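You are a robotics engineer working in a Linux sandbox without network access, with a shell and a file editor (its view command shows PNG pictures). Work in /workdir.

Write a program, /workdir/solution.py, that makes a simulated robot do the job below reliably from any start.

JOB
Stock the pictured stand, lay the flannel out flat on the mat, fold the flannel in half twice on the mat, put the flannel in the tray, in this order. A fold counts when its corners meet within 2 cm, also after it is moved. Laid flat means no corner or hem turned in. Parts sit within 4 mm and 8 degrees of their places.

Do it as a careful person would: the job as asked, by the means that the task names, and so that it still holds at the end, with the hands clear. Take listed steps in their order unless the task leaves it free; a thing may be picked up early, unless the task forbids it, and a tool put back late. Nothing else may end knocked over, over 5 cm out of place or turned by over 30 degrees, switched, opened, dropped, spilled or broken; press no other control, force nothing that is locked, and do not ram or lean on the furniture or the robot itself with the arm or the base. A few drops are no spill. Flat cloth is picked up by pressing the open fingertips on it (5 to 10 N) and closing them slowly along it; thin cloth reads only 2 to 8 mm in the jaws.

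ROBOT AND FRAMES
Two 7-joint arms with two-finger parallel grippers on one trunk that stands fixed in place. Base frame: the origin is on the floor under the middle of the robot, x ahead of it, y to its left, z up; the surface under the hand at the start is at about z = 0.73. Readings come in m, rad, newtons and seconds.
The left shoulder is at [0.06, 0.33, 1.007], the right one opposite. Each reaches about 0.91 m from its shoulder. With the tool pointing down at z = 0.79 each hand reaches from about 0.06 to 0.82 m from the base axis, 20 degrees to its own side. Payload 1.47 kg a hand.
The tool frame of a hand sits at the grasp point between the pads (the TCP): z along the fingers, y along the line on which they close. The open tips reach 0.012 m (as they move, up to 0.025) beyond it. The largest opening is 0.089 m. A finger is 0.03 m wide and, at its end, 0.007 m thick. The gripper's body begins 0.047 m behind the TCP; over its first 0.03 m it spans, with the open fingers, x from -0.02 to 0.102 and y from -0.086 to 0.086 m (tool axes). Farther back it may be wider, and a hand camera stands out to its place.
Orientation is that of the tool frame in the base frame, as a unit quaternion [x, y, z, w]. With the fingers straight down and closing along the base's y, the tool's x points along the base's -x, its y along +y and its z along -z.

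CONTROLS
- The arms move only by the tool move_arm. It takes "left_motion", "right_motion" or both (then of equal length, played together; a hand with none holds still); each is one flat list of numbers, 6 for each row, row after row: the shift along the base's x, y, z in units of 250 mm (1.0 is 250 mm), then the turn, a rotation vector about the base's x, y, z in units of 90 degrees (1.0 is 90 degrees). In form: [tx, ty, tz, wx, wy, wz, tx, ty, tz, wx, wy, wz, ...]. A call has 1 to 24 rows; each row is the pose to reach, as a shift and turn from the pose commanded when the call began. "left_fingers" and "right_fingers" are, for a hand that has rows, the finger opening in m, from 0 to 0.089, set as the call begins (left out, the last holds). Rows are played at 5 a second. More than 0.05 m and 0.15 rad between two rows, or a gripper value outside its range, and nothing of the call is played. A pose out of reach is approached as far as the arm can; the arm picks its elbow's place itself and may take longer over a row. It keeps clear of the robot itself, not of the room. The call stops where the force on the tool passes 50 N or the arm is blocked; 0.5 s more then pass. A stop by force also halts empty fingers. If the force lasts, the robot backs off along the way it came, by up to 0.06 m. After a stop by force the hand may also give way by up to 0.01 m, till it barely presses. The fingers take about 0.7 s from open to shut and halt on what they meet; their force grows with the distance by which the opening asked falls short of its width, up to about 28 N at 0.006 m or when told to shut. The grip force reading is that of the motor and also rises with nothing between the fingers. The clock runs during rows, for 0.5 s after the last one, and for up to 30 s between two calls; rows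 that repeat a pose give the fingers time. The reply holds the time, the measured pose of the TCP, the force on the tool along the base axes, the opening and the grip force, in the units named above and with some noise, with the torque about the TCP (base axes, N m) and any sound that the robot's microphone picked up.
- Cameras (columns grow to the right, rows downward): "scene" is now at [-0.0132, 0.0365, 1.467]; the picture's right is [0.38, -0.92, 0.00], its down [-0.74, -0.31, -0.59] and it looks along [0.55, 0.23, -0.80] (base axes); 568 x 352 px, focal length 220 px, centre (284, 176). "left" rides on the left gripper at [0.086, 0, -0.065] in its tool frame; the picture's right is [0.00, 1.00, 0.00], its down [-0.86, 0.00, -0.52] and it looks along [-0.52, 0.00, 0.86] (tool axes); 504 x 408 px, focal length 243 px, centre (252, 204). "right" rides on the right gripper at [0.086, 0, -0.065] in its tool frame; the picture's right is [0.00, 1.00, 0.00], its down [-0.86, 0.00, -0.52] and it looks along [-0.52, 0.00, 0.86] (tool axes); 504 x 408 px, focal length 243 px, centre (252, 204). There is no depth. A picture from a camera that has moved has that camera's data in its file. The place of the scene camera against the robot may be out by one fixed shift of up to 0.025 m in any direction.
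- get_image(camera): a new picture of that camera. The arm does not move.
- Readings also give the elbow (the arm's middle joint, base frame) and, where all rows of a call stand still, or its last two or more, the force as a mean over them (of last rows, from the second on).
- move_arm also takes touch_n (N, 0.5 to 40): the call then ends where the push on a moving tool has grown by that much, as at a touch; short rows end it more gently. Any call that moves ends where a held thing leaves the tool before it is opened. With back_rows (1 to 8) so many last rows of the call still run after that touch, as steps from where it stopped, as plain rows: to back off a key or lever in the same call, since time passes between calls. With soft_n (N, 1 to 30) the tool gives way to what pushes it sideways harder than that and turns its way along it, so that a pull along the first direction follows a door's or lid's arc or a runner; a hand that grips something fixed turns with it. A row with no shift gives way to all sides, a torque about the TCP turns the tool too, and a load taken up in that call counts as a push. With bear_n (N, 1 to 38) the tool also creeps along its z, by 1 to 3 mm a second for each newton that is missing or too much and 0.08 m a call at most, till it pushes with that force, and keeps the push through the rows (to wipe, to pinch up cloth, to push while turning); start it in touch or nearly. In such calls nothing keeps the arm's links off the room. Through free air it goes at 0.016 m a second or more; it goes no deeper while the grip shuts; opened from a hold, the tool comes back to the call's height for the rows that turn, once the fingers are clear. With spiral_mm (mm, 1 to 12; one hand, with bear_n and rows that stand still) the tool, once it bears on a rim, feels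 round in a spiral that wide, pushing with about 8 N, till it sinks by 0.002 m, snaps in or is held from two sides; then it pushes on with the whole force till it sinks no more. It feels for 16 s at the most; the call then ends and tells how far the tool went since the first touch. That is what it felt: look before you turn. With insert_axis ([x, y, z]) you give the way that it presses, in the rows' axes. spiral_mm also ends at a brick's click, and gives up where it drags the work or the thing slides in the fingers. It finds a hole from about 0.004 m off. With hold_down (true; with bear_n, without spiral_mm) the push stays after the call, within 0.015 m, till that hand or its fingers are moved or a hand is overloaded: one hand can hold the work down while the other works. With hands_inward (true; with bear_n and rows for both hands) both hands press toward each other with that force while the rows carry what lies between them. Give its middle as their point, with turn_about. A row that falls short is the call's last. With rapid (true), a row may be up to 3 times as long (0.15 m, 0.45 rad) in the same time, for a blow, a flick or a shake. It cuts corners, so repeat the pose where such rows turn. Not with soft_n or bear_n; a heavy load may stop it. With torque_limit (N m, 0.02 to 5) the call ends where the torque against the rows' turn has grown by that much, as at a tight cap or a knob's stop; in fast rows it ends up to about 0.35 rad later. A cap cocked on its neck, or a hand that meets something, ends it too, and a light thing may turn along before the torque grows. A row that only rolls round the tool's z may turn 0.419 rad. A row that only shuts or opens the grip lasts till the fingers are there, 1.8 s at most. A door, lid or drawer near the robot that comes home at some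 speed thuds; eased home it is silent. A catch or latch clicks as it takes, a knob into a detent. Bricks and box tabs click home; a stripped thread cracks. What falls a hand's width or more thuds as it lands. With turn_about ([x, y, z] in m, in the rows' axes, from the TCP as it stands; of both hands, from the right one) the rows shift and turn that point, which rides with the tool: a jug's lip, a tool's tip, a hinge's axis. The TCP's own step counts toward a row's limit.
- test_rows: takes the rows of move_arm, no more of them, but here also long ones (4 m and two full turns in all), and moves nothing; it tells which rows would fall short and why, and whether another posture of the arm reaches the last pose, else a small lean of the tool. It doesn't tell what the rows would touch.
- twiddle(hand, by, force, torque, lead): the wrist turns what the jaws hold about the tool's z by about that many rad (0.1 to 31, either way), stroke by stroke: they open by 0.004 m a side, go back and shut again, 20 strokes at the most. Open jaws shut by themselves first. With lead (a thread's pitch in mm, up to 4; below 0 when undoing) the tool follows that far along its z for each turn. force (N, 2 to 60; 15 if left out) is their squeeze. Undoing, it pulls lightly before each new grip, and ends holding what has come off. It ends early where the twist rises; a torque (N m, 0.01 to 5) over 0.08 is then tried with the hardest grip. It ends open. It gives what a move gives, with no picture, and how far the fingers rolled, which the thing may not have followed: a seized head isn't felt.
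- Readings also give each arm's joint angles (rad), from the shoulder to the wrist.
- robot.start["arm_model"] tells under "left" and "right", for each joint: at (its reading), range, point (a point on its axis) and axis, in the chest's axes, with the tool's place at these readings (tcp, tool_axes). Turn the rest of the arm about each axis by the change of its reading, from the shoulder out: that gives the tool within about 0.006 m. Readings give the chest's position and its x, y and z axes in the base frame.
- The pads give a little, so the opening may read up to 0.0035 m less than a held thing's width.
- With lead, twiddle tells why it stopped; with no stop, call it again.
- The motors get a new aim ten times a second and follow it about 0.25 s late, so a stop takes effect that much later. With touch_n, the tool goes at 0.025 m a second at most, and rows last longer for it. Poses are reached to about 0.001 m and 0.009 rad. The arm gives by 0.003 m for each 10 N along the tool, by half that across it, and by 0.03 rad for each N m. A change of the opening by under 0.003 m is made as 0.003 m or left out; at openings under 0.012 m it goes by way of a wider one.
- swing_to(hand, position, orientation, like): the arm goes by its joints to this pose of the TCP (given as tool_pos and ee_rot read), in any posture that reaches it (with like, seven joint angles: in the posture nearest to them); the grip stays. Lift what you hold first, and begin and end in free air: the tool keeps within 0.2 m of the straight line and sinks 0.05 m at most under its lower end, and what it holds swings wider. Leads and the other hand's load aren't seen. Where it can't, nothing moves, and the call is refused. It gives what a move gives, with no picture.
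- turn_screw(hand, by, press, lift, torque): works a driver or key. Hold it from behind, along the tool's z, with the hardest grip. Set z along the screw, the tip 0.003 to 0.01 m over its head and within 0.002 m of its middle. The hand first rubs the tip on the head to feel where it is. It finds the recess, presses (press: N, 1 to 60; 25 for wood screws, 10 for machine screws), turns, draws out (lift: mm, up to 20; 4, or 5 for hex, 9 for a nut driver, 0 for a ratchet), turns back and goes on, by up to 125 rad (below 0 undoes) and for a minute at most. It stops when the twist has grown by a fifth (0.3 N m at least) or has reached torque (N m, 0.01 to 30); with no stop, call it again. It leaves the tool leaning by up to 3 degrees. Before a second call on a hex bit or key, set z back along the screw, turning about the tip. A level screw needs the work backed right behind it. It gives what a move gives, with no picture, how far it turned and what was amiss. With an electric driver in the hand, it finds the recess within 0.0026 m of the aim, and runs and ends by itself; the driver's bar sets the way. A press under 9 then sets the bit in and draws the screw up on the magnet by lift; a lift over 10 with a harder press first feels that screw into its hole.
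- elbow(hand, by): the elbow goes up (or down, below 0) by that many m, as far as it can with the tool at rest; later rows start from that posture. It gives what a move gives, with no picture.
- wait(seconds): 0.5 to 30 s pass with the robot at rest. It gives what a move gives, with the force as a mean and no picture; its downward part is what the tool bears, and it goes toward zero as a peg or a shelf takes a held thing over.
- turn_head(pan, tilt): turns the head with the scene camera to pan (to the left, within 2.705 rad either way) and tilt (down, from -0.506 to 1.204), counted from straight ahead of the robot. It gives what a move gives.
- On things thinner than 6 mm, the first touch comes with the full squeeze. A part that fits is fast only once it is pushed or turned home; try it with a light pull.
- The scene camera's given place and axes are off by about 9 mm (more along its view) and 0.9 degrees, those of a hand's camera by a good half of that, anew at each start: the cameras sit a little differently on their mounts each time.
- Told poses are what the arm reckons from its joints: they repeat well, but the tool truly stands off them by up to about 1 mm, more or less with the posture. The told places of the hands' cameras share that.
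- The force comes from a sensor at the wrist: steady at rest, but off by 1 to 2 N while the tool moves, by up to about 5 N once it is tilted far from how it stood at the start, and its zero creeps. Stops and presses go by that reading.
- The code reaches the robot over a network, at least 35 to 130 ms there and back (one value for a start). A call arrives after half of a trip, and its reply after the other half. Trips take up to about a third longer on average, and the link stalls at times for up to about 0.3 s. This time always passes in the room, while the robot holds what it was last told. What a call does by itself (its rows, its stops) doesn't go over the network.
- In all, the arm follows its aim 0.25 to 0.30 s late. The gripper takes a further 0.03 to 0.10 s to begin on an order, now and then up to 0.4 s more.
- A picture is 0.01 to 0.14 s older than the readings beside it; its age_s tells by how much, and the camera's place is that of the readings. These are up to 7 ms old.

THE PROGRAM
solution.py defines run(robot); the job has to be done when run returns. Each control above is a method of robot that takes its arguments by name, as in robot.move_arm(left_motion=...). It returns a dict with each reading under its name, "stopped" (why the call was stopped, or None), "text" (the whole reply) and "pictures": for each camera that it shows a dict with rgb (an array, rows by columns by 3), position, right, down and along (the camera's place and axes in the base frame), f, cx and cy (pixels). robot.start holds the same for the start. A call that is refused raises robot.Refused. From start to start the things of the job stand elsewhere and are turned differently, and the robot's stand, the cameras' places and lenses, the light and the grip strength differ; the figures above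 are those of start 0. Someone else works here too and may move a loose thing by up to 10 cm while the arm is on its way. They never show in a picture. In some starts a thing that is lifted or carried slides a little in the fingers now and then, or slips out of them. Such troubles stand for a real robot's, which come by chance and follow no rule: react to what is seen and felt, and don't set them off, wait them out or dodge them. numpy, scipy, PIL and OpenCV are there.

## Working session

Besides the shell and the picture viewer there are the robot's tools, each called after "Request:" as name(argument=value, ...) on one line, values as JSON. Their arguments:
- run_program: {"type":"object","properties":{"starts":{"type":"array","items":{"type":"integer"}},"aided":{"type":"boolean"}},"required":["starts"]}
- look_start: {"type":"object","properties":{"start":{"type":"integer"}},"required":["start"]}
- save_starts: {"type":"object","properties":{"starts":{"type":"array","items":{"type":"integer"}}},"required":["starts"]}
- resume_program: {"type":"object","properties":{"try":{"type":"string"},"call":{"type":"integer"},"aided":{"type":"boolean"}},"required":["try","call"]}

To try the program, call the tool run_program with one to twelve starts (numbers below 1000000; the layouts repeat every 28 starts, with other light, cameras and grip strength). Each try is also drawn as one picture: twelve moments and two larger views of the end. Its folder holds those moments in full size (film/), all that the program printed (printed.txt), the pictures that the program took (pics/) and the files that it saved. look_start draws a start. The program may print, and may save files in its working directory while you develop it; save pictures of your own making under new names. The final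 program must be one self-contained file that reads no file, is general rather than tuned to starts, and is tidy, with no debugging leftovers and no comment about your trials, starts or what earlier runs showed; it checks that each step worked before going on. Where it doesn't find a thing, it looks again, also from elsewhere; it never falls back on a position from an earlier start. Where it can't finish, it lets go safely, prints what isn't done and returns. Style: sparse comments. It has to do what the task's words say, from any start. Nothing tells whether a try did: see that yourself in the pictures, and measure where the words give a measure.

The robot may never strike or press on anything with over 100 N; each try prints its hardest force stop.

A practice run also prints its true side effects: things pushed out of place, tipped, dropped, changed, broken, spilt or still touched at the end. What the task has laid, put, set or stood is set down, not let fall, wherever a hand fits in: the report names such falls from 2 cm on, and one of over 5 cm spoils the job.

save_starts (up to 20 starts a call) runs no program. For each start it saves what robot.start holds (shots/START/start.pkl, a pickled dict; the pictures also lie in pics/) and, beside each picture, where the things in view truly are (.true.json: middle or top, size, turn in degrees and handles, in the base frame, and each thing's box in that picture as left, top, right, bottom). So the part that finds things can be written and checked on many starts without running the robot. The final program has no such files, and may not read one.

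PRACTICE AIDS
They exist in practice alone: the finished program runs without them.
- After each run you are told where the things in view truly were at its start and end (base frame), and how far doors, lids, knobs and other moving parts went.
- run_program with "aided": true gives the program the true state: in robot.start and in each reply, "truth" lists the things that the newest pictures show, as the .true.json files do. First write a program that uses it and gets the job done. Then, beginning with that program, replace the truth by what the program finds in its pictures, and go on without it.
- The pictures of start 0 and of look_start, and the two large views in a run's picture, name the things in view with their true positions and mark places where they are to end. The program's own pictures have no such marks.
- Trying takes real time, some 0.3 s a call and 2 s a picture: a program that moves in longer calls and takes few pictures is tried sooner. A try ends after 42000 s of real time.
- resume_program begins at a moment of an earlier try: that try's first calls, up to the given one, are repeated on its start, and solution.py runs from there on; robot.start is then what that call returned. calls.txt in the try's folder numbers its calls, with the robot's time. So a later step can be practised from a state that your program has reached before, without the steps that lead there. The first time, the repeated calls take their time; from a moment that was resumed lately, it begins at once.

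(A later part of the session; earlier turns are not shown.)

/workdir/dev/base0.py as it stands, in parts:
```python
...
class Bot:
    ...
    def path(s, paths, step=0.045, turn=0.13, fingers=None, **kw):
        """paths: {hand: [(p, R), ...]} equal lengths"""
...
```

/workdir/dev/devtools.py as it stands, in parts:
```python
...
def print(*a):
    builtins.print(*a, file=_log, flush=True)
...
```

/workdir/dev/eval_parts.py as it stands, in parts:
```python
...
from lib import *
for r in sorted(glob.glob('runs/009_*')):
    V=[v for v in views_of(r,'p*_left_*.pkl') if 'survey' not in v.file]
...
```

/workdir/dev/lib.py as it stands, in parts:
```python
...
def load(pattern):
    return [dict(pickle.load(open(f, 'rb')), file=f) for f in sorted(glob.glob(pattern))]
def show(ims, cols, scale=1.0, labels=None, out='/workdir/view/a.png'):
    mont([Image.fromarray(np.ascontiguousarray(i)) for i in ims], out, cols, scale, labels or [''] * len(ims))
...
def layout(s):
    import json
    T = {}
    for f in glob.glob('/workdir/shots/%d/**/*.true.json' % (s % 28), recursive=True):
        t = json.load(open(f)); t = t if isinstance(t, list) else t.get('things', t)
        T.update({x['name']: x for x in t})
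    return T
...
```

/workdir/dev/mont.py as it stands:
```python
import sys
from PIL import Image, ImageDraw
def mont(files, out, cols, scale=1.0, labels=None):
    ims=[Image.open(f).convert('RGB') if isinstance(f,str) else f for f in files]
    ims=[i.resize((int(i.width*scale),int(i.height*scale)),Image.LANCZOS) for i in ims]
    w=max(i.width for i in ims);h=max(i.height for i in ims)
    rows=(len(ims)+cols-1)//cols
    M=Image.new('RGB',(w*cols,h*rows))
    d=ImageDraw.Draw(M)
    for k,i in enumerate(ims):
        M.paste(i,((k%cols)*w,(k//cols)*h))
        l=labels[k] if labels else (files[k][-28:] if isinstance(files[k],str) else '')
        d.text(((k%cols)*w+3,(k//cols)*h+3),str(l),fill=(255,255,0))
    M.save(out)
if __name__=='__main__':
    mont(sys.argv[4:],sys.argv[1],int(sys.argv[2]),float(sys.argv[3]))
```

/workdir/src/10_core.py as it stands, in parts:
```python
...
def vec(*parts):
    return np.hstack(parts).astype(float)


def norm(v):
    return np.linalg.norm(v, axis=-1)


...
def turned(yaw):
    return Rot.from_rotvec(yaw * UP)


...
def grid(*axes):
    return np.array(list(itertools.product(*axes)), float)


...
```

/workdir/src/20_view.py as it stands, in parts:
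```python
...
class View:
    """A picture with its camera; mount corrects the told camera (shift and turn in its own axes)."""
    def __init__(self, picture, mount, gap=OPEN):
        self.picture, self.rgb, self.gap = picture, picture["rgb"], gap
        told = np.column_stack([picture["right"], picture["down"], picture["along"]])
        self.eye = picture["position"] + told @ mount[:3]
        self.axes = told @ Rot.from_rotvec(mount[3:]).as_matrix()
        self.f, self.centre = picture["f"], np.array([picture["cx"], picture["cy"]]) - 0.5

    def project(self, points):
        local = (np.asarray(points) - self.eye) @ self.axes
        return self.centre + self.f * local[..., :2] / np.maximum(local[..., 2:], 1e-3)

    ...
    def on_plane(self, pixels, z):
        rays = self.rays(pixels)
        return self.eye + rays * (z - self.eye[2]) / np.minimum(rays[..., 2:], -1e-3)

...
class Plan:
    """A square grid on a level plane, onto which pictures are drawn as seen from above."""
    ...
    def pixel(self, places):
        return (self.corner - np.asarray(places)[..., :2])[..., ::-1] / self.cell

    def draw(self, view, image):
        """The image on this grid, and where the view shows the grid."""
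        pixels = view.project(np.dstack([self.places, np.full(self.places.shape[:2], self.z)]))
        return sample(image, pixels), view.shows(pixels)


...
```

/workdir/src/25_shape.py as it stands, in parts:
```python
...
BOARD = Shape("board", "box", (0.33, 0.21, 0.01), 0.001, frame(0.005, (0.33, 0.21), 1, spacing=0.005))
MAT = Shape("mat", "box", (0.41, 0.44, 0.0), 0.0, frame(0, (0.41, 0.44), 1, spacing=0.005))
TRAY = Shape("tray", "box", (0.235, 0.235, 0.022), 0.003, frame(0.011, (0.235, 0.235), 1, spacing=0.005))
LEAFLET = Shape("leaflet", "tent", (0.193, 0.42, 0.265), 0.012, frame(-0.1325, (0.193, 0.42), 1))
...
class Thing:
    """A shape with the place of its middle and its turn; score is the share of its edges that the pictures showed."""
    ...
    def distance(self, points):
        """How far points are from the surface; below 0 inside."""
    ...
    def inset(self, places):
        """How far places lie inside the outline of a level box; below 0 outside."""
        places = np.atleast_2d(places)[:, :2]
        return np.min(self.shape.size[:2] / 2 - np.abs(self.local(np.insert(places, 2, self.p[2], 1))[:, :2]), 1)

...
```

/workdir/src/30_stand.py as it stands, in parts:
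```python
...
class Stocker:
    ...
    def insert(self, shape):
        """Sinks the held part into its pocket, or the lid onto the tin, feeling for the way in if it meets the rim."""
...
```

```bash
cd /workdir && ls runs/008_start1 runs/009_start0 | head -40 | tr '\n' ' '; python3 - <<'E'
import sys; sys.path.insert(0,'dev')
from lib import *
for s in range(28):
    T=layout(s); f=T['flannel']; c=np.array(f['own_corners'])-np.r_[T['mat']['centre'][:2],0]
    print(s,T['mat']['centre'][:2],f['lies_open'],f['top_z'],(c*1000).round().astype(int).tolist())
E
```

```text
runs/008_start1: calls.txt film film.png log.txt p003_left_run.pkl p004_right_run.pkl p007_left_run.pkl p008_right_run.pkl p011_left_run.pkl p012_right_run.pkl p015_left_run.pkl p016_right_run.pkl p019_left_run.pkl p021_left_run.pkl p023_left_run.pkl p026_left_run.pkl p028_left_run.pkl p031_left_run.pkl p033_left_run.pkl p036_left_run.pkl p038_left_run.pkl p041_left_run.pkl p043_left_run.pkl pics printed.txt solution.py trace.txt  runs/009_start0: calls.txt film film.png log.txt p003_left_survey.pkl p004_right_survey.pkl p006_left_survey.pkl p007_right_survey.pkl p009_left_survey.pkl p010_right_survey.pkl Traceback (most recent call last):
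  File "<stdin>", line 4, in <module>
KeyError: 'centre'
```

```bash
cd /workdir && python3 - <<'E'
import sys; sys.path.insert(0,'dev')
from lib import *
for s in range(28):
    T=layout(s); f=T['flannel']; m=T['mat'].get('centre',T['mat'].get('top'))
    if 'own_corners' not in f: print(s,f); continue
    c=np.array(f['own_corners'])-np.r_[m[:2],0]
    print(s,m[:2],f['lies_open'],f['top_z'],(c*1000).round().astype(int).tolist())
ims=[];lab=[]
for run in sorted(glob.glob('runs/008_*')+glob.glob('runs/009_*')):
    r=int(run.split('start')[1])
    if '009' in run and r in (1,4,7,13): continue
    ps=load(run+'/p*_right_*.pkl')
    p=ps[-1]
    v=View(p,np.zeros(6))
    pl=Plan((layout(r)['flannel']['centre']),0.36,0.0009,0.735)
    im,seen=pl.draw(v,v.rgb)
    T=layout(r)['flannel']
    for k,q in enumerate(T['own_corners']):
        x=pl.pixel(v.on_plane(v.project(q),0.735)); cv2.circle(im,tuple(x.round().astype(int)),3,(255,255,0)); cv2.putText(im,str(k),tuple(x.round().astype(int)+4),0,0.4,(255,255,0))
    ims.append(im);lab.append('%d open %.2f'%(r,T['lies_open']))
show(ims,4,1.0,lab)
E
```

```text
0 [0.5, 0.245] 0.3 0.802 [[-149, -40, 731], [-84, -69, 731], [68, -82, 731], [-9, 109, 731]]
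1 [0.45, 0.195] 0.19 0.803 [[-83, 54, 739], [-40, -8, 731], [79, -78, 736], [94, 113, 732]]
2 [0.45, 0.195] 0.28 0.804 [[-130, 24, 733], [-71, -16, 731], [69, -34, 731], [21, 161, 731]]
3 [0.45, 0.195] 0.21 0.822 [[-111, 16, 735], [-50, -16, 731], [106, -20, 731], [6, 152, 731]]
4 [0.5, 0.245] 0.27 0.792 [[-145, 4, 731], [-97, -47, 731], [61, -94, 731], [36, 99, 732]]
5 [0.45, 0.195] 0.28 0.793 [[-122, 28, 740], [-81, -24, 731], [35, -86, 731], [54, 112, 731]]
6 [0.45, 0.195] 0.2 0.81 [[-127, 14, 735], [-67, -18, 731], [92, -33, 731], [27, 143, 732]]
7 [0.45, 0.295] 0.32 0.79 [[-86, -2, 731], [-36, -56, 731], [118, -138, 731], [110, 82, 731]]
8 [0.45, 0.245] 0.21 0.804 [[-98, 13, 746], [-63, -38, 731], [88, -115, 731], [92, 86, 733]]
9 [0.45, 0.195] 0.18 0.812 [[-121, 47, 745], [-89, -15, 731], [57, -72, 731], [48, 114, 731]]
10 [0.5, 0.295] 0.3 0.796 [[-61, 73, 746], [-17, 14, 731], [104, -101, 731], [147, 122, 731]]
11 [0.45, 0.295] 0.19 0.814 [[-33, 53, 745], [19, 0, 731], [181, -30, 731], [108, 140, 735]]
12 [0.45, 0.195] 0.2 0.795 [[-16, 52, 740], [-3, -23, 731], [140, -95, 731], [124, 102, 731]]
13 [0.45, 0.195] 0.26 0.794 [[-72, 80, 745], [-43, -1, 731], [87, -70, 731], [103, 121, 731]]
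14 [0.45, 0.245] 0.25 0.798 [[-104, 56, 735], [-54, 21, 731], [92, -32, 731], [72, 161, 732]]
15 [0.45, 0.195] 0.19 0.8 [[-74, 53, 744], [-24, 0, 731], [133, -12, 731], [64, 156, 731]]
16 [0.45, 0.195] 0.2 0.818 [[-128, 31, 731], [-70, -3, 731], [84, 2, 731], [-11, 164, 731]]
17 [0.45, 0.195] 0.3 0.802 [[-83, 54, 736], [-48, -3, 731], [88, -93, 731], [127, 120, 731]]
18 [0.45, 0.195] 0.2 0.794 [[-37, 43, 731], [-15, -33, 731], [121, -104, 731], [130, 80, 731]]
19 [0.45, 0.295] 0.2 0.82 [[-40, 28, 735], [1, -31, 731], [139, -110, 731], [152, 70, 731]]
20 [0.45, 0.195] 0.19 0.799 [[-70, 62, 750], [-17, 13, 731], [125, -32, 731], [55, 161, 733]]
21 [0.45, 0.195] 0.2 0.806 [[-157, 1, 742], [-100, -33, 731], [61, -32, 733], [-12, 135, 732]]
22 [0.45, 0.145] 0.27 0.795 [[-143, -16, 734], [-89, -84, 733], [48, -144, 731], [31, 49, 731]]
23 [0.45, 0.195] 0.28 0.794 [[-119, 70, 745], [-65, 9, 731], [103, -21, 731], [92, 185, 731]]
24 [0.45, 0.195] 0.28 0.804 [[-38, 78, 745], [-24, -3, 731], [107, -90, 731], [127, 123, 736]]
25 [0.45, 0.195] 0.19 0.799 [[-131, 26, 743], [-98, -34, 731], [45, -90, 731], [24, 99, 737]]
26 [0.45, 0.195] 0.18 0.803 [[-43, 51, 733], [11, 27, 731], [140, -11, 740], [81, 162, 751]]Traceback (most recent call last):
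  File "<stdin>", line 4, in <module>
KeyError: 'mat'
```

View /workdir/view/a.png

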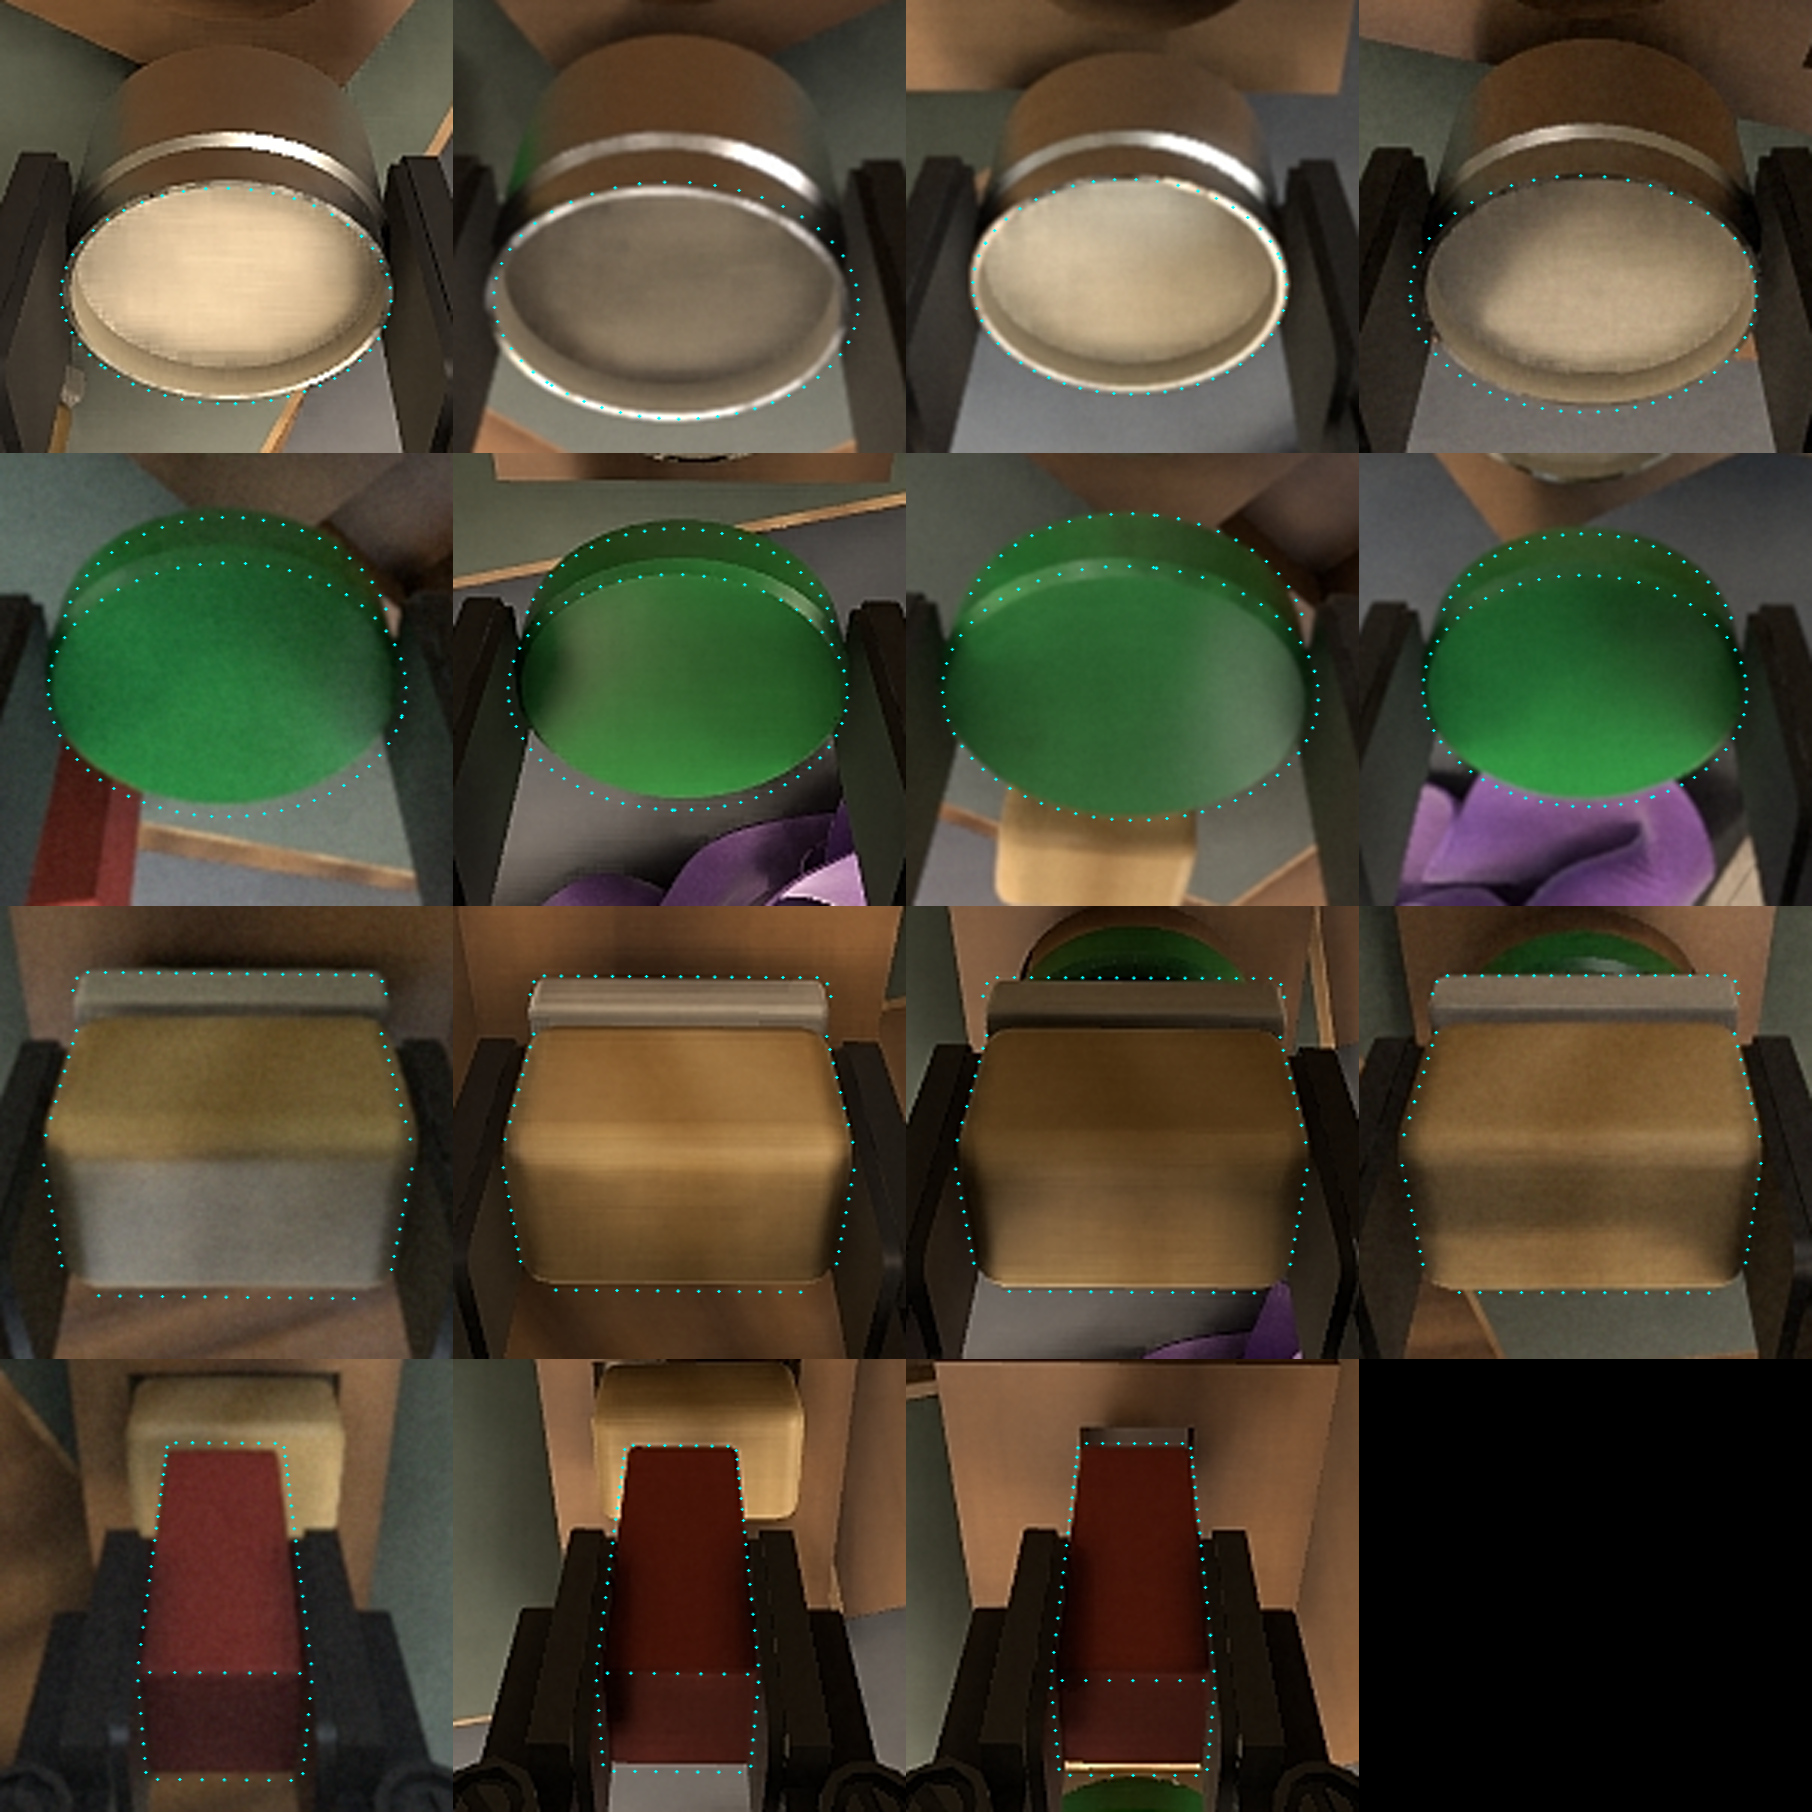

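```bash
cd /workdir && rm view/a.png; python3 - <<'E'
import sys; sys.path.insert(0,'dev')
from lib import *
ims=[];lab=[]
for run in sorted(glob.glob('runs/008_*')+glob.glob('runs/009_*')):
    r=int(run.split('start')[1])
    if '009' in run and r in (1,4,7,13): continue
    ps=load(run+'/p*_right_*.pkl')
    T=layout(r)['flannel']
    p=min(ps,key=lambda p:norm((p['position']-T['centre'])[:2]))
    v=View(p,np.zeros(6))
    pl=Plan(T['centre'],0.36,0.0009,0.735)
    im,seen=pl.draw(v,v.rgb)
    for k,q in enumerate(T['own_corners']):
        x=pl.pixel(v.on_plane(v.project(q),0.735)); cv2.circle(im,tuple(x.round().astype(int).tolist()),3,(255,255,0)); cv2.putText(im,str(k),tuple((x.round().astype(int)+4).tolist()),0,0.4,(255,255,0))
    ims.append(im);lab.append('%d open %.2f'%(r,T['lies_open']))
show(ims,4,1.0,lab)
E
ls view
```

```text
a.png
```

View /workdir/view/a.png

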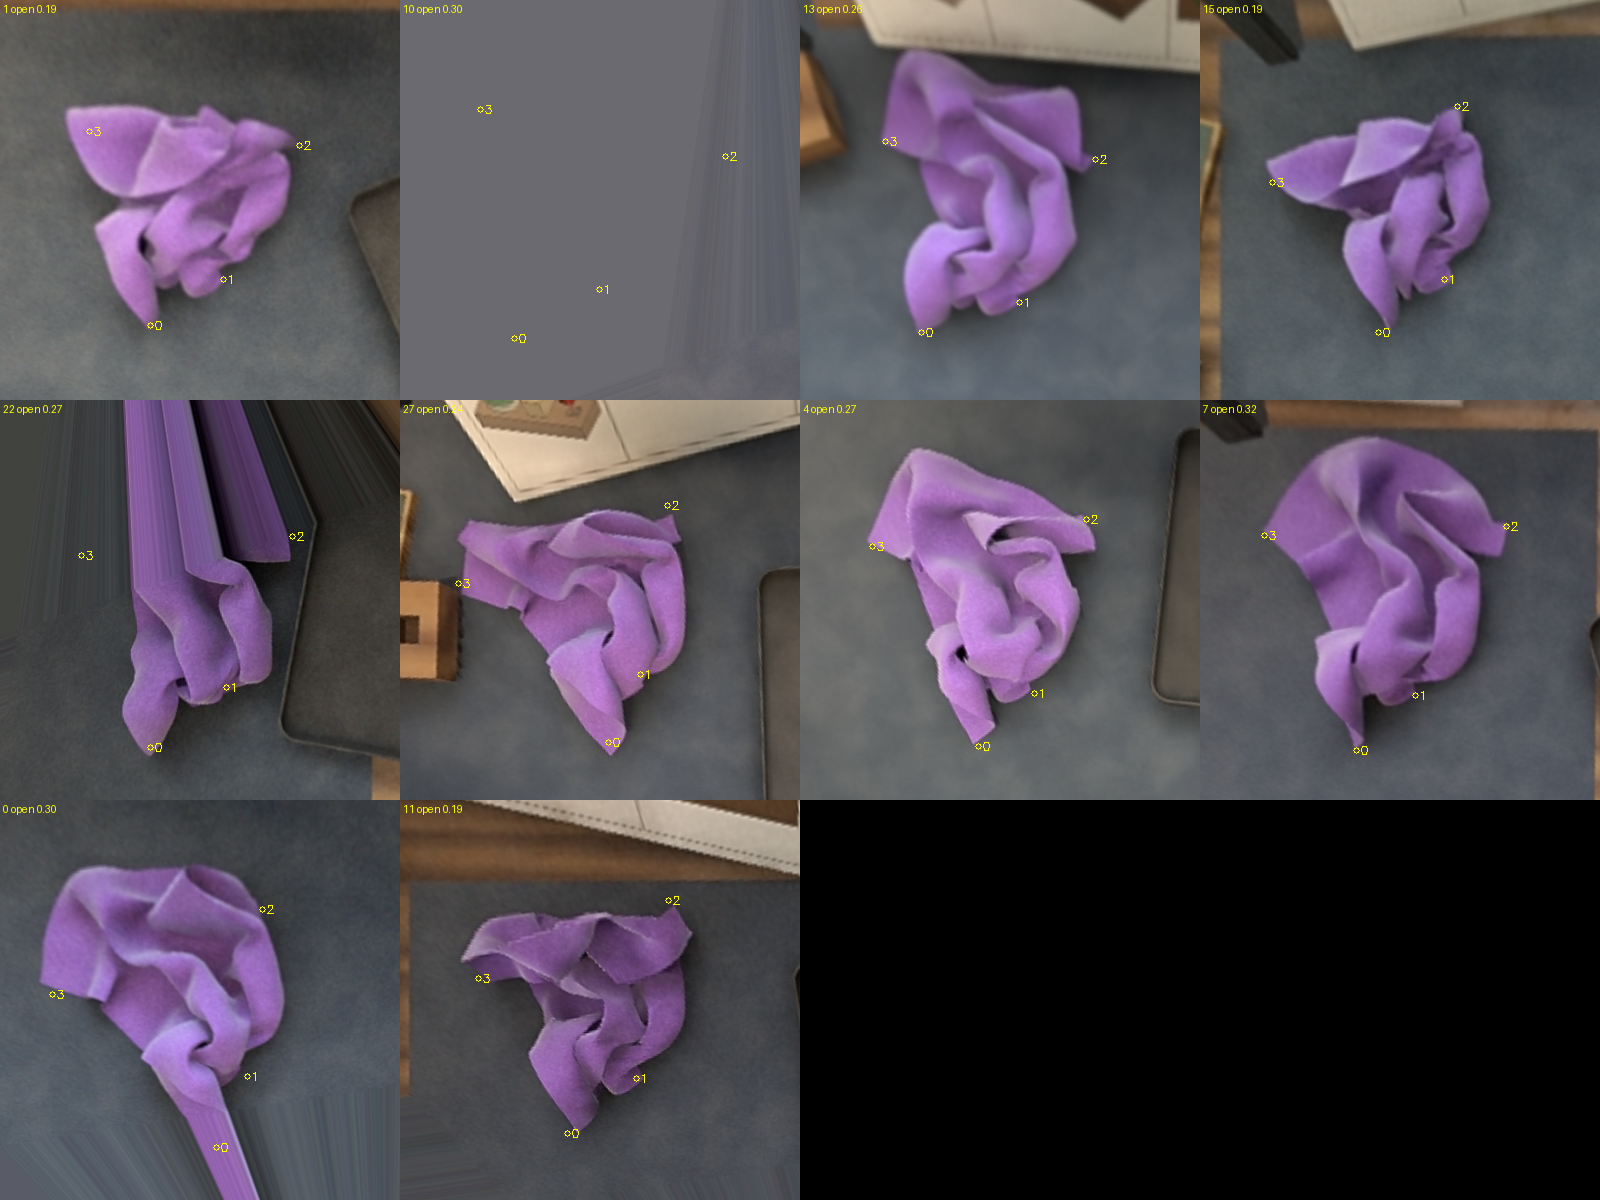

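```bash
cd /workdir && python3 - <<'E'
import sys; sys.path.insert(0,'dev')
from lib import *
def th(shape,t,z=None,dy=0):
    c=np.array(t.get('centre',t.get('top')),float)
    return Thing(shape,c,turned(np.radians(t['yaw']+dy)))
for s in range(28):
    T=layout(s)
    if 'mat' not in T: T['mat']={'centre':[.45,.195,.73],'yaw':-90}
    mat=th(MAT,T['mat'],dy=90)
    tr=T.get('tray',T.get('cloth tray')); 
    things={}
    if tr: things['tray']=Thing(TRAY,vec(tr.get('centre',tr.get('top'))[:2],.741),turned(np.radians(tr['yaw'])))
    if 'leaflet' in T: things['leaf']=th(LEAFLET,T['leaflet'],dy=90)
    if 'polishing board' in T: things['board']=th(BOARD,T['polishing board'])
    best=None
    sq=np.array([q for q in grid(np.linspace(-.15,.15,13),np.linspace(-.15,.15,13),[0]) if abs(q[:2]).max()>.149])
    for x,y,a in grid(np.arange(-.06,.061,.005),np.arange(-.07,.071,.01),np.arange(-.2,.21,.05)):
        P=turned(a).apply(sq)+mat.p+[x,y,.008]
        d={k:t.distance(P).min() for k,t in things.items()}; d['mat']=mat.inset(P).min()
        sc=min([d['mat']-.005]+[v-(.045 if k=='leaf' else .012) for k,v in d.items() if k!='mat'])
        if best is None or sc>best[0]: best=(sc,x,y,a,d)
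    print(s,'%.3f x%.3f y%.3f a%.2f'%best[:4],{k:round(v,3) for k,v in best[4].items()}, mat.p[:2])
E
```

```text
0 0.043 x-0.005 y-0.020 a-0.00 {'tray': np.float64(0.083), 'board': np.float64(0.055), 'mat': np.float64(0.05)} [0.5   0.245]
1 -0.014 x-0.060 y0.030 a-0.00 {'tray': np.float64(0.001), 'board': np.float64(-0.002), 'mat': np.float64(-0.005)} [0.45  0.195]
2 0.028 x-0.015 y0.030 a0.05 {'tray': np.float64(0.044), 'mat': np.float64(0.033)} [0.45  0.195]
3 0.000 x-0.050 y0.060 a-0.00 {'tray': np.float64(0.115), 'leaf': np.float64(0.046), 'mat': np.float64(0.005)} [0.45  0.195]
4 0.007 x-0.020 y0.010 a-0.05 {'tray': np.float64(0.019), 'board': np.float64(0.019), 'mat': np.float64(0.028)} [0.5   0.245]
5 0.030 x-0.005 y-0.010 a-0.10 {'tray': np.float64(0.043), 'board': np.float64(0.042), 'mat': np.float64(0.036)} [0.45  0.195]
6 0.020 x-0.000 y-0.010 a-0.10 {'tray': np.float64(0.032), 'board': np.float64(0.032), 'mat': np.float64(0.041)} [0.45  0.195]
7 0.028 x-0.005 y-0.020 a0.10 {'tray': np.float64(0.04), 'board': np.float64(0.041), 'mat': np.float64(0.036)} [0.45  0.295]
8 -0.002 x-0.045 y0.020 a-0.00 {'tray': np.float64(0.011), 'leaf': np.float64(0.15), 'board': np.float64(0.01), 'mat': np.float64(0.01)} [0.45  0.245]
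9 -0.006 x-0.055 y-0.040 a-0.00 {'tray': np.float64(0.048), 'leaf': np.float64(0.039), 'board': np.float64(0.057), 'mat': np.float64(0.0)} [0.45  0.195]
10 0.035 x-0.000 y-0.010 a0.10 {'tray': np.float64(0.047), 'board': np.float64(0.052), 'mat': np.float64(0.041)} [0.5   0.295]
11 -0.001 x-0.020 y0.010 a0.10 {'tray': np.float64(0.013), 'leaf': np.float64(0.07), 'board': np.float64(0.011), 'mat': np.float64(0.021)} [0.45  0.295]
12 -0.008 x-0.000 y0.020 a0.05 {'tray': np.float64(0.004), 'leaf': np.float64(0.053), 'board': np.float64(0.004), 'mat': np.float64(0.043)} [0.45  0.195]
13 0.010 x-0.040 y-0.020 a-0.00 {'tray': np.float64(0.081), 'leaf': np.float64(0.055), 'board': np.float64(0.033), 'mat': np.float64(0.015)} [0.45  0.195]
14 -0.011 x-0.020 y0.030 a-0.05 {'tray': np.float64(0.002), 'leaf': np.float64(0.046), 'board': np.float64(0.001), 'mat': np.float64(0.028)} [0.45  0.245]
15 0.035 x-0.015 y-0.030 a-0.00 {'tray': np.float64(0.064), 'board': np.float64(0.05), 'mat': np.float64(0.04)} [0.45  0.195]
16 -0.006 x-0.005 y0.020 a-0.05 {'tray': np.float64(0.006), 'leaf': np.float64(0.08), 'board': np.float64(0.006), 'mat': np.float64(0.043)} [0.45  0.195]
17 0.013 x-0.030 y-0.020 a-0.05 {'tray': np.float64(0.025), 'leaf': np.float64(0.059), 'board': np.float64(0.034), 'mat': np.float64(0.018)} [0.45  0.195]
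18 -0.014 x-0.060 y0.040 a-0.00 {'tray': np.float64(-0.001), 'board': np.float64(-0.002), 'mat': np.float64(-0.005)} [0.45  0.195]
19 0.006 x0.035 y0.050 a-0.05 {'tray': np.float64(0.018), 'mat': np.float64(0.013)} [0.45  0.295]
20 0.039 x0.010 y-0.010 a-0.00 {'tray': np.float64(0.051), 'board': np.float64(0.051), 'mat': np.float64(0.045)} [0.45  0.195]
21 -0.014 x-0.060 y0.040 a-0.00 {'tray': np.float64(0.003), 'board': np.float64(-0.002), 'mat': np.float64(-0.005)} [0.45  0.195]
22 -0.014 x-0.060 y0.020 a-0.00 {'tray': np.float64(0.005), 'leaf': np.float64(0.093), 'board': np.float64(-0.002), 'mat': np.float64(-0.005)} [0.45  0.145]
23 -0.013 x-0.040 y0.030 a0.05 {'tray': np.float64(-0.001), 'board': np.float64(0.001), 'mat': np.float64(0.008)} [0.45  0.195]
24 -0.013 x-0.020 y0.020 a-0.00 {'tray': np.float64(-0.001), 'leaf': np.float64(0.053), 'board': np.float64(0.002), 'mat': np.float64(0.035)} [0.45  0.195]
25 -0.014 x-0.060 y0.050 a-0.00 {'tray': np.float64(0.002), 'leaf': np.float64(0.16), 'board': np.float64(-0.002), 'mat': np.float64(-0.005)} [0.45  0.195]
26 0.018 x-0.030 y0.000 a-0.00 {'tray': np.float64(0.032), 'board': np.float64(0.03), 'mat': np.float64(0.025)} [0.45  0.195]
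27 -0.019 x-0.060 y0.040 a0.05 {'tray': np.float64(0.001), 'leaf': np.float64(0.026), 'mat': np.float64(-0.012)} [0.45  0.195]
```

```bash
cd /workdir && cat > dev/plan_pic.py <<'E'
import sys; sys.path.insert(0,'/workdir/dev')
from lib import *
ims=[];lab=[]
for s in map(int,sys.argv[1:]):
    st=pickle.load(open('/workdir/shots/%d/start.pkl'%s,'rb'))
    v=View(st['pictures']['scene'],np.zeros(6))
    pl=Plan((0.5,0.25),1.0,0.0025,0.735)
    ims.append(pl.draw(v,v.rgb)[0][40:340]);lab.append(str(s))
show(ims,3,1.2,lab)
E
python3 dev/plan_pic.py 1 8 12 18 24 27 && echo ok
```

```text
ok
```

View /workdir/view/a.png

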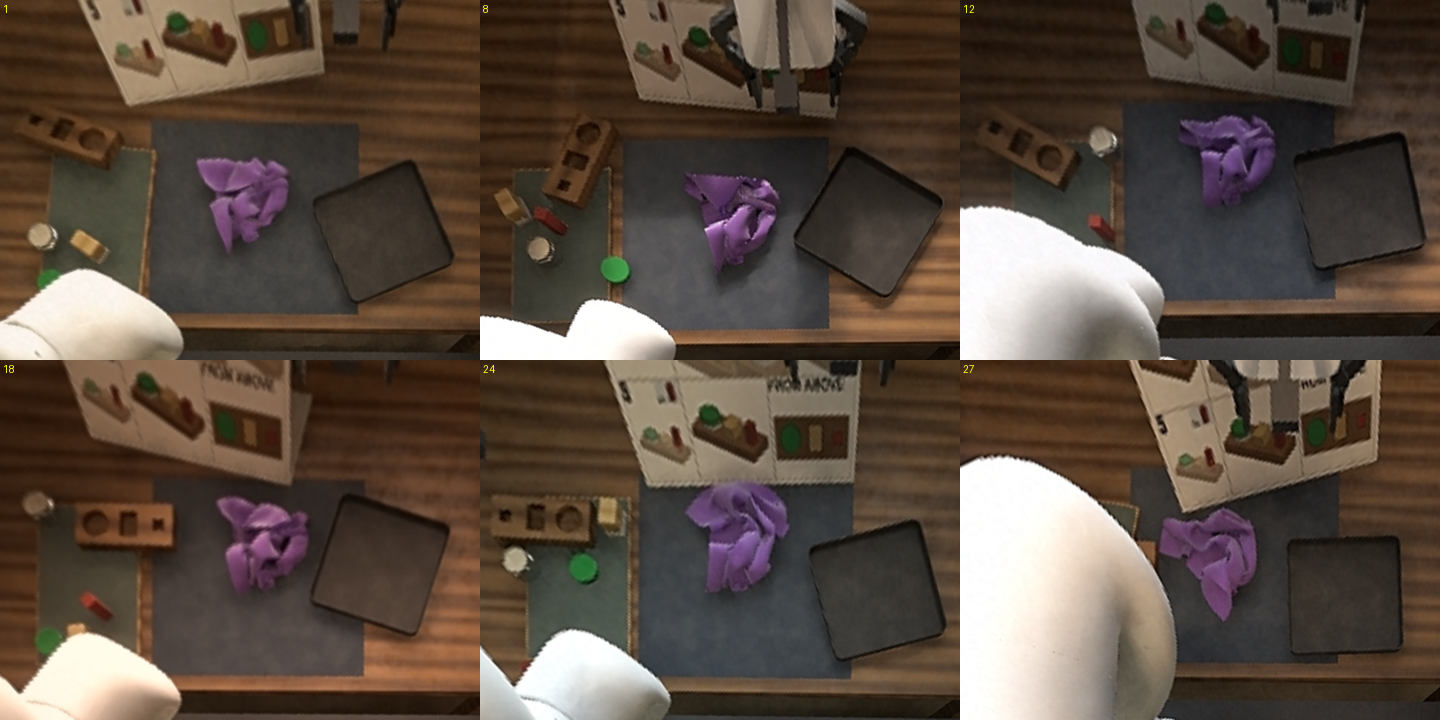

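```bash
cd /workdir && grep -H -B2 -A3 -i "STOP" runs/00[4567]_*/log.txt | cut -c1-260 | head -50; grep -h -A1 "press" runs/007_*/log.txt | grep -v '^--' | cut -c1-130 | head -36
```

```text
runs/007_start132/log.txt- flannel [[0.38, 0.257, 0.75], [0.433, 0.208, 0.731], [0.575, 0.163, 0.731], [0.505, 0.356, 0.733]] 0.19 0.799 {}
runs/007_start132/log.txt-press left [0.3968 0.2543 0.753 ] F [-1.6  0.4  4.2] gap 0.05 0.5 t 6.1
runs/007_start132/log.txt:TEXT ['stops so far: 1, the hardest at 78 N', 'stopped in row 1 (left hand): the force on the tool passed its limit at 78 N (the readings are from after the stop); the commanded pose is now the measured one']
runs/007_start132/log.txt-shut left [0.3977 0.254  0.7552] F [ 0.2 -0.3 -0.2] gap 0.0016 27.8 t 7.1
runs/007_start132/log.txt:TEXT ["left hand out of reach, approached as far as the arm can: row 10 (row 10: the arm would meet the robot's body; short by 0.023 m and 0.105 rad)", 'stops so far: 1, the hardest at 78 N']
runs/007_start132/log.txt-SHORT [('left', array([0.4097, 0.1849, 1.0031]), array([0.42, 0.12, 1.19]))] 16
runs/007_start132/log.txt- left [0.4097 0.1849 1.0031] F [ 0.1 -0.1 -0.3] gap 0.0016 27.5 t 9.8
runs/007_start132/log.txt-hang flannel [[0.397, 0.173, 0.998], [0.355, 0.189, 0.732], [0.59, 0.207, 0.731], [0.346, 0.204, 0.747]] 0.18 1.024 {}
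runs/007_start132/log.txt:TEXT ["left hand out of reach, approached as far as the arm can: row 1 (row 1: the arm would meet the robot's body; short by 0.029 m and 0.0 rad)", 'stops so far: 1, the hardest at 78 N']
runs/007_start132/log.txt-SHORT [('left', array([0.4094, 0.1845, 1.0045]), array([0.42  , 0.3887, 0.8227]))] 24
runs/007_start132/log.txt:TEXT ['stops so far: 1, the hardest at 78 N']
runs/007_start132/log.txt-SHORT [('left', array([0.4095, 0.2407, 0.9463]), array([0.42 , 0.445, 0.765]))] 3
runs/007_start132/log.txt- left [0.4095 0.2407 0.9463] F [0.2 0.2 0.2] gap 0.0016 28.3 t 12.0
runs/007_start132/log.txt:TEXT ['stops so far: 1, the hardest at 78 N']
runs/007_start132/log.txt:TEXT ['stops so far: 1, the hardest at 78 N']
runs/007_start132/log.txt:TEXT ['right hand out of reach, approached as far as the arm can: row 18 (row 18: joint 1, 7 at its end (1 is at the shoulder); short by 0.013 m and 0.035 rad)', 'stops so far: 1, the hardest at 78 N']
runs/007_start132/log.txt-SHORT [('left', array([0.4205, 0.3591, 1.0197]), array([0.42, 0.36, 1.02])), ('right', array([0.4158, 0.0282, 1.0186]), array([0.42, 0.04, 1.02]))] 18
runs/007_start132/log.txt-kite1 flannel [[0.407, 0.262, 0.755], [0.347, 0.209, 0.731], [0.588, 0.208, 0.731], [0.345, 0.201, 0.737]] 0.28 0.783 {}
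runs/007_start132/log.txt:TEXT ['stops so far: 1, the hardest at 78 N']
runs/007_start132/log.txt:TEXT ['left hand out of reach, approached as far as the arm can: row 18 (row 18: joint 7 at its end (1 is at the shoulder); short by 0.012 m and 0.122 rad)', 'stops so far: 1, the hardest at 78 N']
runs/007_start132/log.txt-SHORT [('left', array([0.5338, 0.2495, 0.8639]), array([0.5733, 0.2111, 0.783 ]))] 24
runs/007_start132/log.txt:TEXT ['stops so far: 1, the hardest at 78 N']
runs/007_start132/log.txt-SHORT [('left', array([0.5336, 0.2499, 0.8375]), array([0.5733, 0.2111, 0.756 ]))] 1
runs/007_start132/log.txt:TEXT ['stops so far: 1, the hardest at 78 N']
runs/007_start132/log.txt-press left [0.5336 0.2497 0.832 ] F [ 0.1  0.1 -0.2] gap 0.0444 0.0 t 27.2
runs/007_start132/log.txt:TEXT ['stops so far: 1, the hardest at 78 N']
runs/007_start132/log.txt-shut left [0.5338 0.2501 0.8251] F [ 0.2 -0.1 -0.3] gap 0.0 23.4 t 28.8
runs/007_start132/log.txt:TEXT ['stops so far: 1, the hardest at 78 N']
runs/007_start132/log.txt- left [0.4194 0.1206 1.191 ] F [ 0.3  0.1 -0.3] gap 0.0 22.8 t 31.6
runs/007_start132/log.txt-hang flannel [[0.407, 0.262, 0.755], [0.347, 0.209, 0.731], [0.588, 0.208, 0.731], [0.345, 0.201, 0.737]] 0.28 0.783 {}
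runs/007_start132/log.txt:TEXT ['stops so far: 1, the hardest at 78 N']
runs/007_start132/log.txt- left [0.4207 0.4443 0.7648] F [ 0.3 -0.2  0.1] gap 0.0 22.7 t 36.9
runs/007_start132/log.txt:TEXT ['stops so far: 1, the hardest at 78 N']
runs/007_start132/log.txt:TEXT ['stops so far: 1, the hardest at 78 N']
runs/007_start132/log.txt:TEXT ['right hand out of reach, approached as far as the arm can: row 12 (row 12: joint 1, 7 at its end (1 is at the shoulder); short by 0.009 m and 0.0 rad)', 'stops so far: 1, the hardest at 78 N']
runs/007_start132/log.txt-SHORT [('left', array([0.4202, 0.3666, 1.0058]), array([0.42, 0.36, 1.02])), ('right', array([0.4115, 0.0076, 1.0178]), array([0.42, 0.04, 1.02]))] 13
runs/007_start132/log.txt-kite2 flannel [[0.407, 0.262, 0.755], [0.347, 0.209, 0.731], [0.588, 0.208, 0.731], [0.345, 0.201, 0.737]] 0.28 0.783 {}
runs/007_start132/log.txt-real 132.13462853431702
--
runs/007_start31/log.txt- flannel [[0.339, 0.211, 0.735], [0.4, 0.179, 0.731], [0.556, 0.175, 0.731], [0.456, 0.347, 0.731]] 0.21 0.822 {}
runs/007_start31/log.txt-press left [0.3567 0.2115 0.753 ] F [-3.3 -0.6  5.5] gap 0.0502 0.5 t 6.6
runs/007_start31/log.txt:TEXT ['stops so far: 1, the hardest at 114 N', 'stopped in row 1 (left hand): the force on the tool passed its limit at 114 N (the readings are from after the stop); the commanded pose is now the measured one']
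runs/007_start31/log.txt-shut left [0.3567 0.212  0.7549] F [-0.2  0.   0.2] gap 0.0023 26.7 t 7.8
runs/007_start31/log.txt:TEXT ['left hand out of reach, approached as far as the arm can: row 7 (row 7: joint 2, 7 at its end (1 is at the shoulder); short by 0.009 m and 0.035 rad)', 'stops so far: 1, the hardest at 114 N']
runs/007_start31/log.txt-SHORT [('left', array([0.3822, 0.1765, 0.9564]), array([0.42, 0.12, 1.19]))] 14
runs/007_start31/log.txt- left [0.3822 0.1765 0.9564] F [-0.1  0.6  0.1] gap 0.0023 26.7 t 9.9
runs/007_start31/log.txt-hang flannel [[0.37, 0.169, 0.937], [0.352, 0.186, 0.731], [0.579, 0.186, 0.731], [0.428, 0.321, 0.733]] 0.24 0.967 {}
runs/007_start31/log.txt:TEXT ["left hand out of reach, approached as far as the arm can: row 3 (row 3: the arm would meet the robot's body; short by 0.028 m and 0.0 rad)", 'stops so far: 1, the hardest at 114 N']
runs/007_start31/log.txt-SHORT [('left', array([0.3899, 0.1521, 1.0012]), array([0.42  , 0.3473, 0.8653]))] 24
runs/007_start31/log.txt:TEXT ['stops so far: 1, the hardest at 114 N']
press left [0.3982 0.2545 0.7527] F [-2.1  0.4  5. ] gap 0.0499 0.4 t 6.1
shut left [0.3977 0.2547 0.7545] F [-0.6 -0.1  0.3] gap 0.0021 27.8 t 8.5
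press left [0.379  0.0483 0.7545] F [-2.1  0.3  9.1] gap 0.046 1.3 t 32.0
shut left [0.3792 0.0474 0.7559] F [-1.5  0.1  6.6] gap 0.0029 2.9 t 38.0
press left [0.3968 0.2543 0.753 ] F [-1.6  0.4  4.2] gap 0.05 0.5 t 6.1
TEXT ['stops so far: 1, the hardest at 78 N', 'stopped in row 1 (left hand): the force on the tool passed its limit at 78 N (the r
press left [0.5336 0.2497 0.832 ] F [ 0.1  0.1 -0.2] gap 0.0444 0.0 t 27.2
TEXT ['stops so far: 1, the hardest at 78 N']
press left [0.3995 0.2546 0.7571] F [-0.3 -0.3  4.6] gap 0.0552 1.0 t 7.2
shut left [0.4003 0.2544 0.7579] F [0.3 0.5 6.8] gap 0.0016 28.0 t 8.9
press left [0.4537 0.1624 0.7574] F [-0.1  0.5  6. ] gap 0.0449 0.7 t 34.2
shut left [0.4534 0.163  0.7594] F [0.4 0.5 5.3] gap 0.0043 28.0 t 37.3
press left [0.3836 0.2422 0.7531] F [-1.5  1.   3.5] gap 0.0501 0.0 t 6.2
shut left [0.384  0.2414 0.7547] F [-1.5 -0.5  6.2] gap 0.002 23.8 t 8.2
press left [0.3344 0.0414 0.7543] F [-1.4  0.6  5.7] gap 0.0456 1.0 t 30.4
shut left [0.3354 0.0413 0.7556] F [-0.2  1.   6.9] gap 0.002 23.8 t 32.3
press left [0.3562 0.2125 0.7527] F [-1.2  0.1  3.9] gap 0.05 0.1 t 6.8
shut left [0.3566 0.212  0.7547] F [-0.4  0.4  4.6] gap 0.0024 21.9 t 8.6
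press left [0.3287 0.0212 0.7557] F [-0.7  0.7  5.5] gap 0.0448 0.6 t 28.7
shut left [0.33   0.0218 0.757 ] F [0.7 0.8 6.1] gap 0.0024 4.9 t 34.7
press left [0.3567 0.2115 0.753 ] F [-3.3 -0.6  5.5] gap 0.0502 0.5 t 6.6
TEXT ['stops so far: 1, the hardest at 114 N', 'stopped in row 1 (left hand): the force on the tool passed its limit at 114 N (the
press left [0.5205 0.2447 0.8454] F [ 0.1 -0.2  0.2] gap 0.0449 0.0 t 30.2
TEXT ['stops so far: 1, the hardest at 114 N']
press left [0.384  0.242  0.7529] F [-2.3  0.6  6.2] gap 0.05 0.7 t 6.3
TEXT ['stops so far: 1, the hardest at 50 N', 'stopped in row 1 (left hand): the force on the tool passed its limit at 50 N (the r
press left [0.5235 0.1665 0.8376] F [-0.1 -0.1  0.3] gap 0.0452 0.0 t 28.3
TEXT ['stops so far: 1, the hardest at 50 N']
press left [0.3577 0.2116 0.7561] F [-0.1  0.2  4.6] gap 0.0552 0.9 t 7.0
shut left [0.3591 0.2112 0.7587] F [1.8 0.9 6.8] gap 0.0 20.9 t 8.7
press left [0.4902 0.2217 0.8468] F [0.1 0.1 0. ] gap 0.0451 0.1 t 30.9
shut left [0.4902 0.2218 0.84  ] F [ 0.3  0.5 -0.1] gap 0.0 18.3 t 32.5
press left [0.385  0.2416 0.7562] F [-0.2 -0.8  4.3] gap 0.0552 1.0 t 7.1
shut left [0.3862 0.2414 0.7588] F [ 0.8 -0.6  7.2] gap 0.0 22.8 t 9.1
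press left [0.5135 0.1417 0.8203] F [0.1 0.1 0.1] gap 0.0449 0.1 t 33.3
shut left [0.513  0.1416 0.8138] F [0.  0.  0.2] gap 0.0 21.4 t 34.8
```

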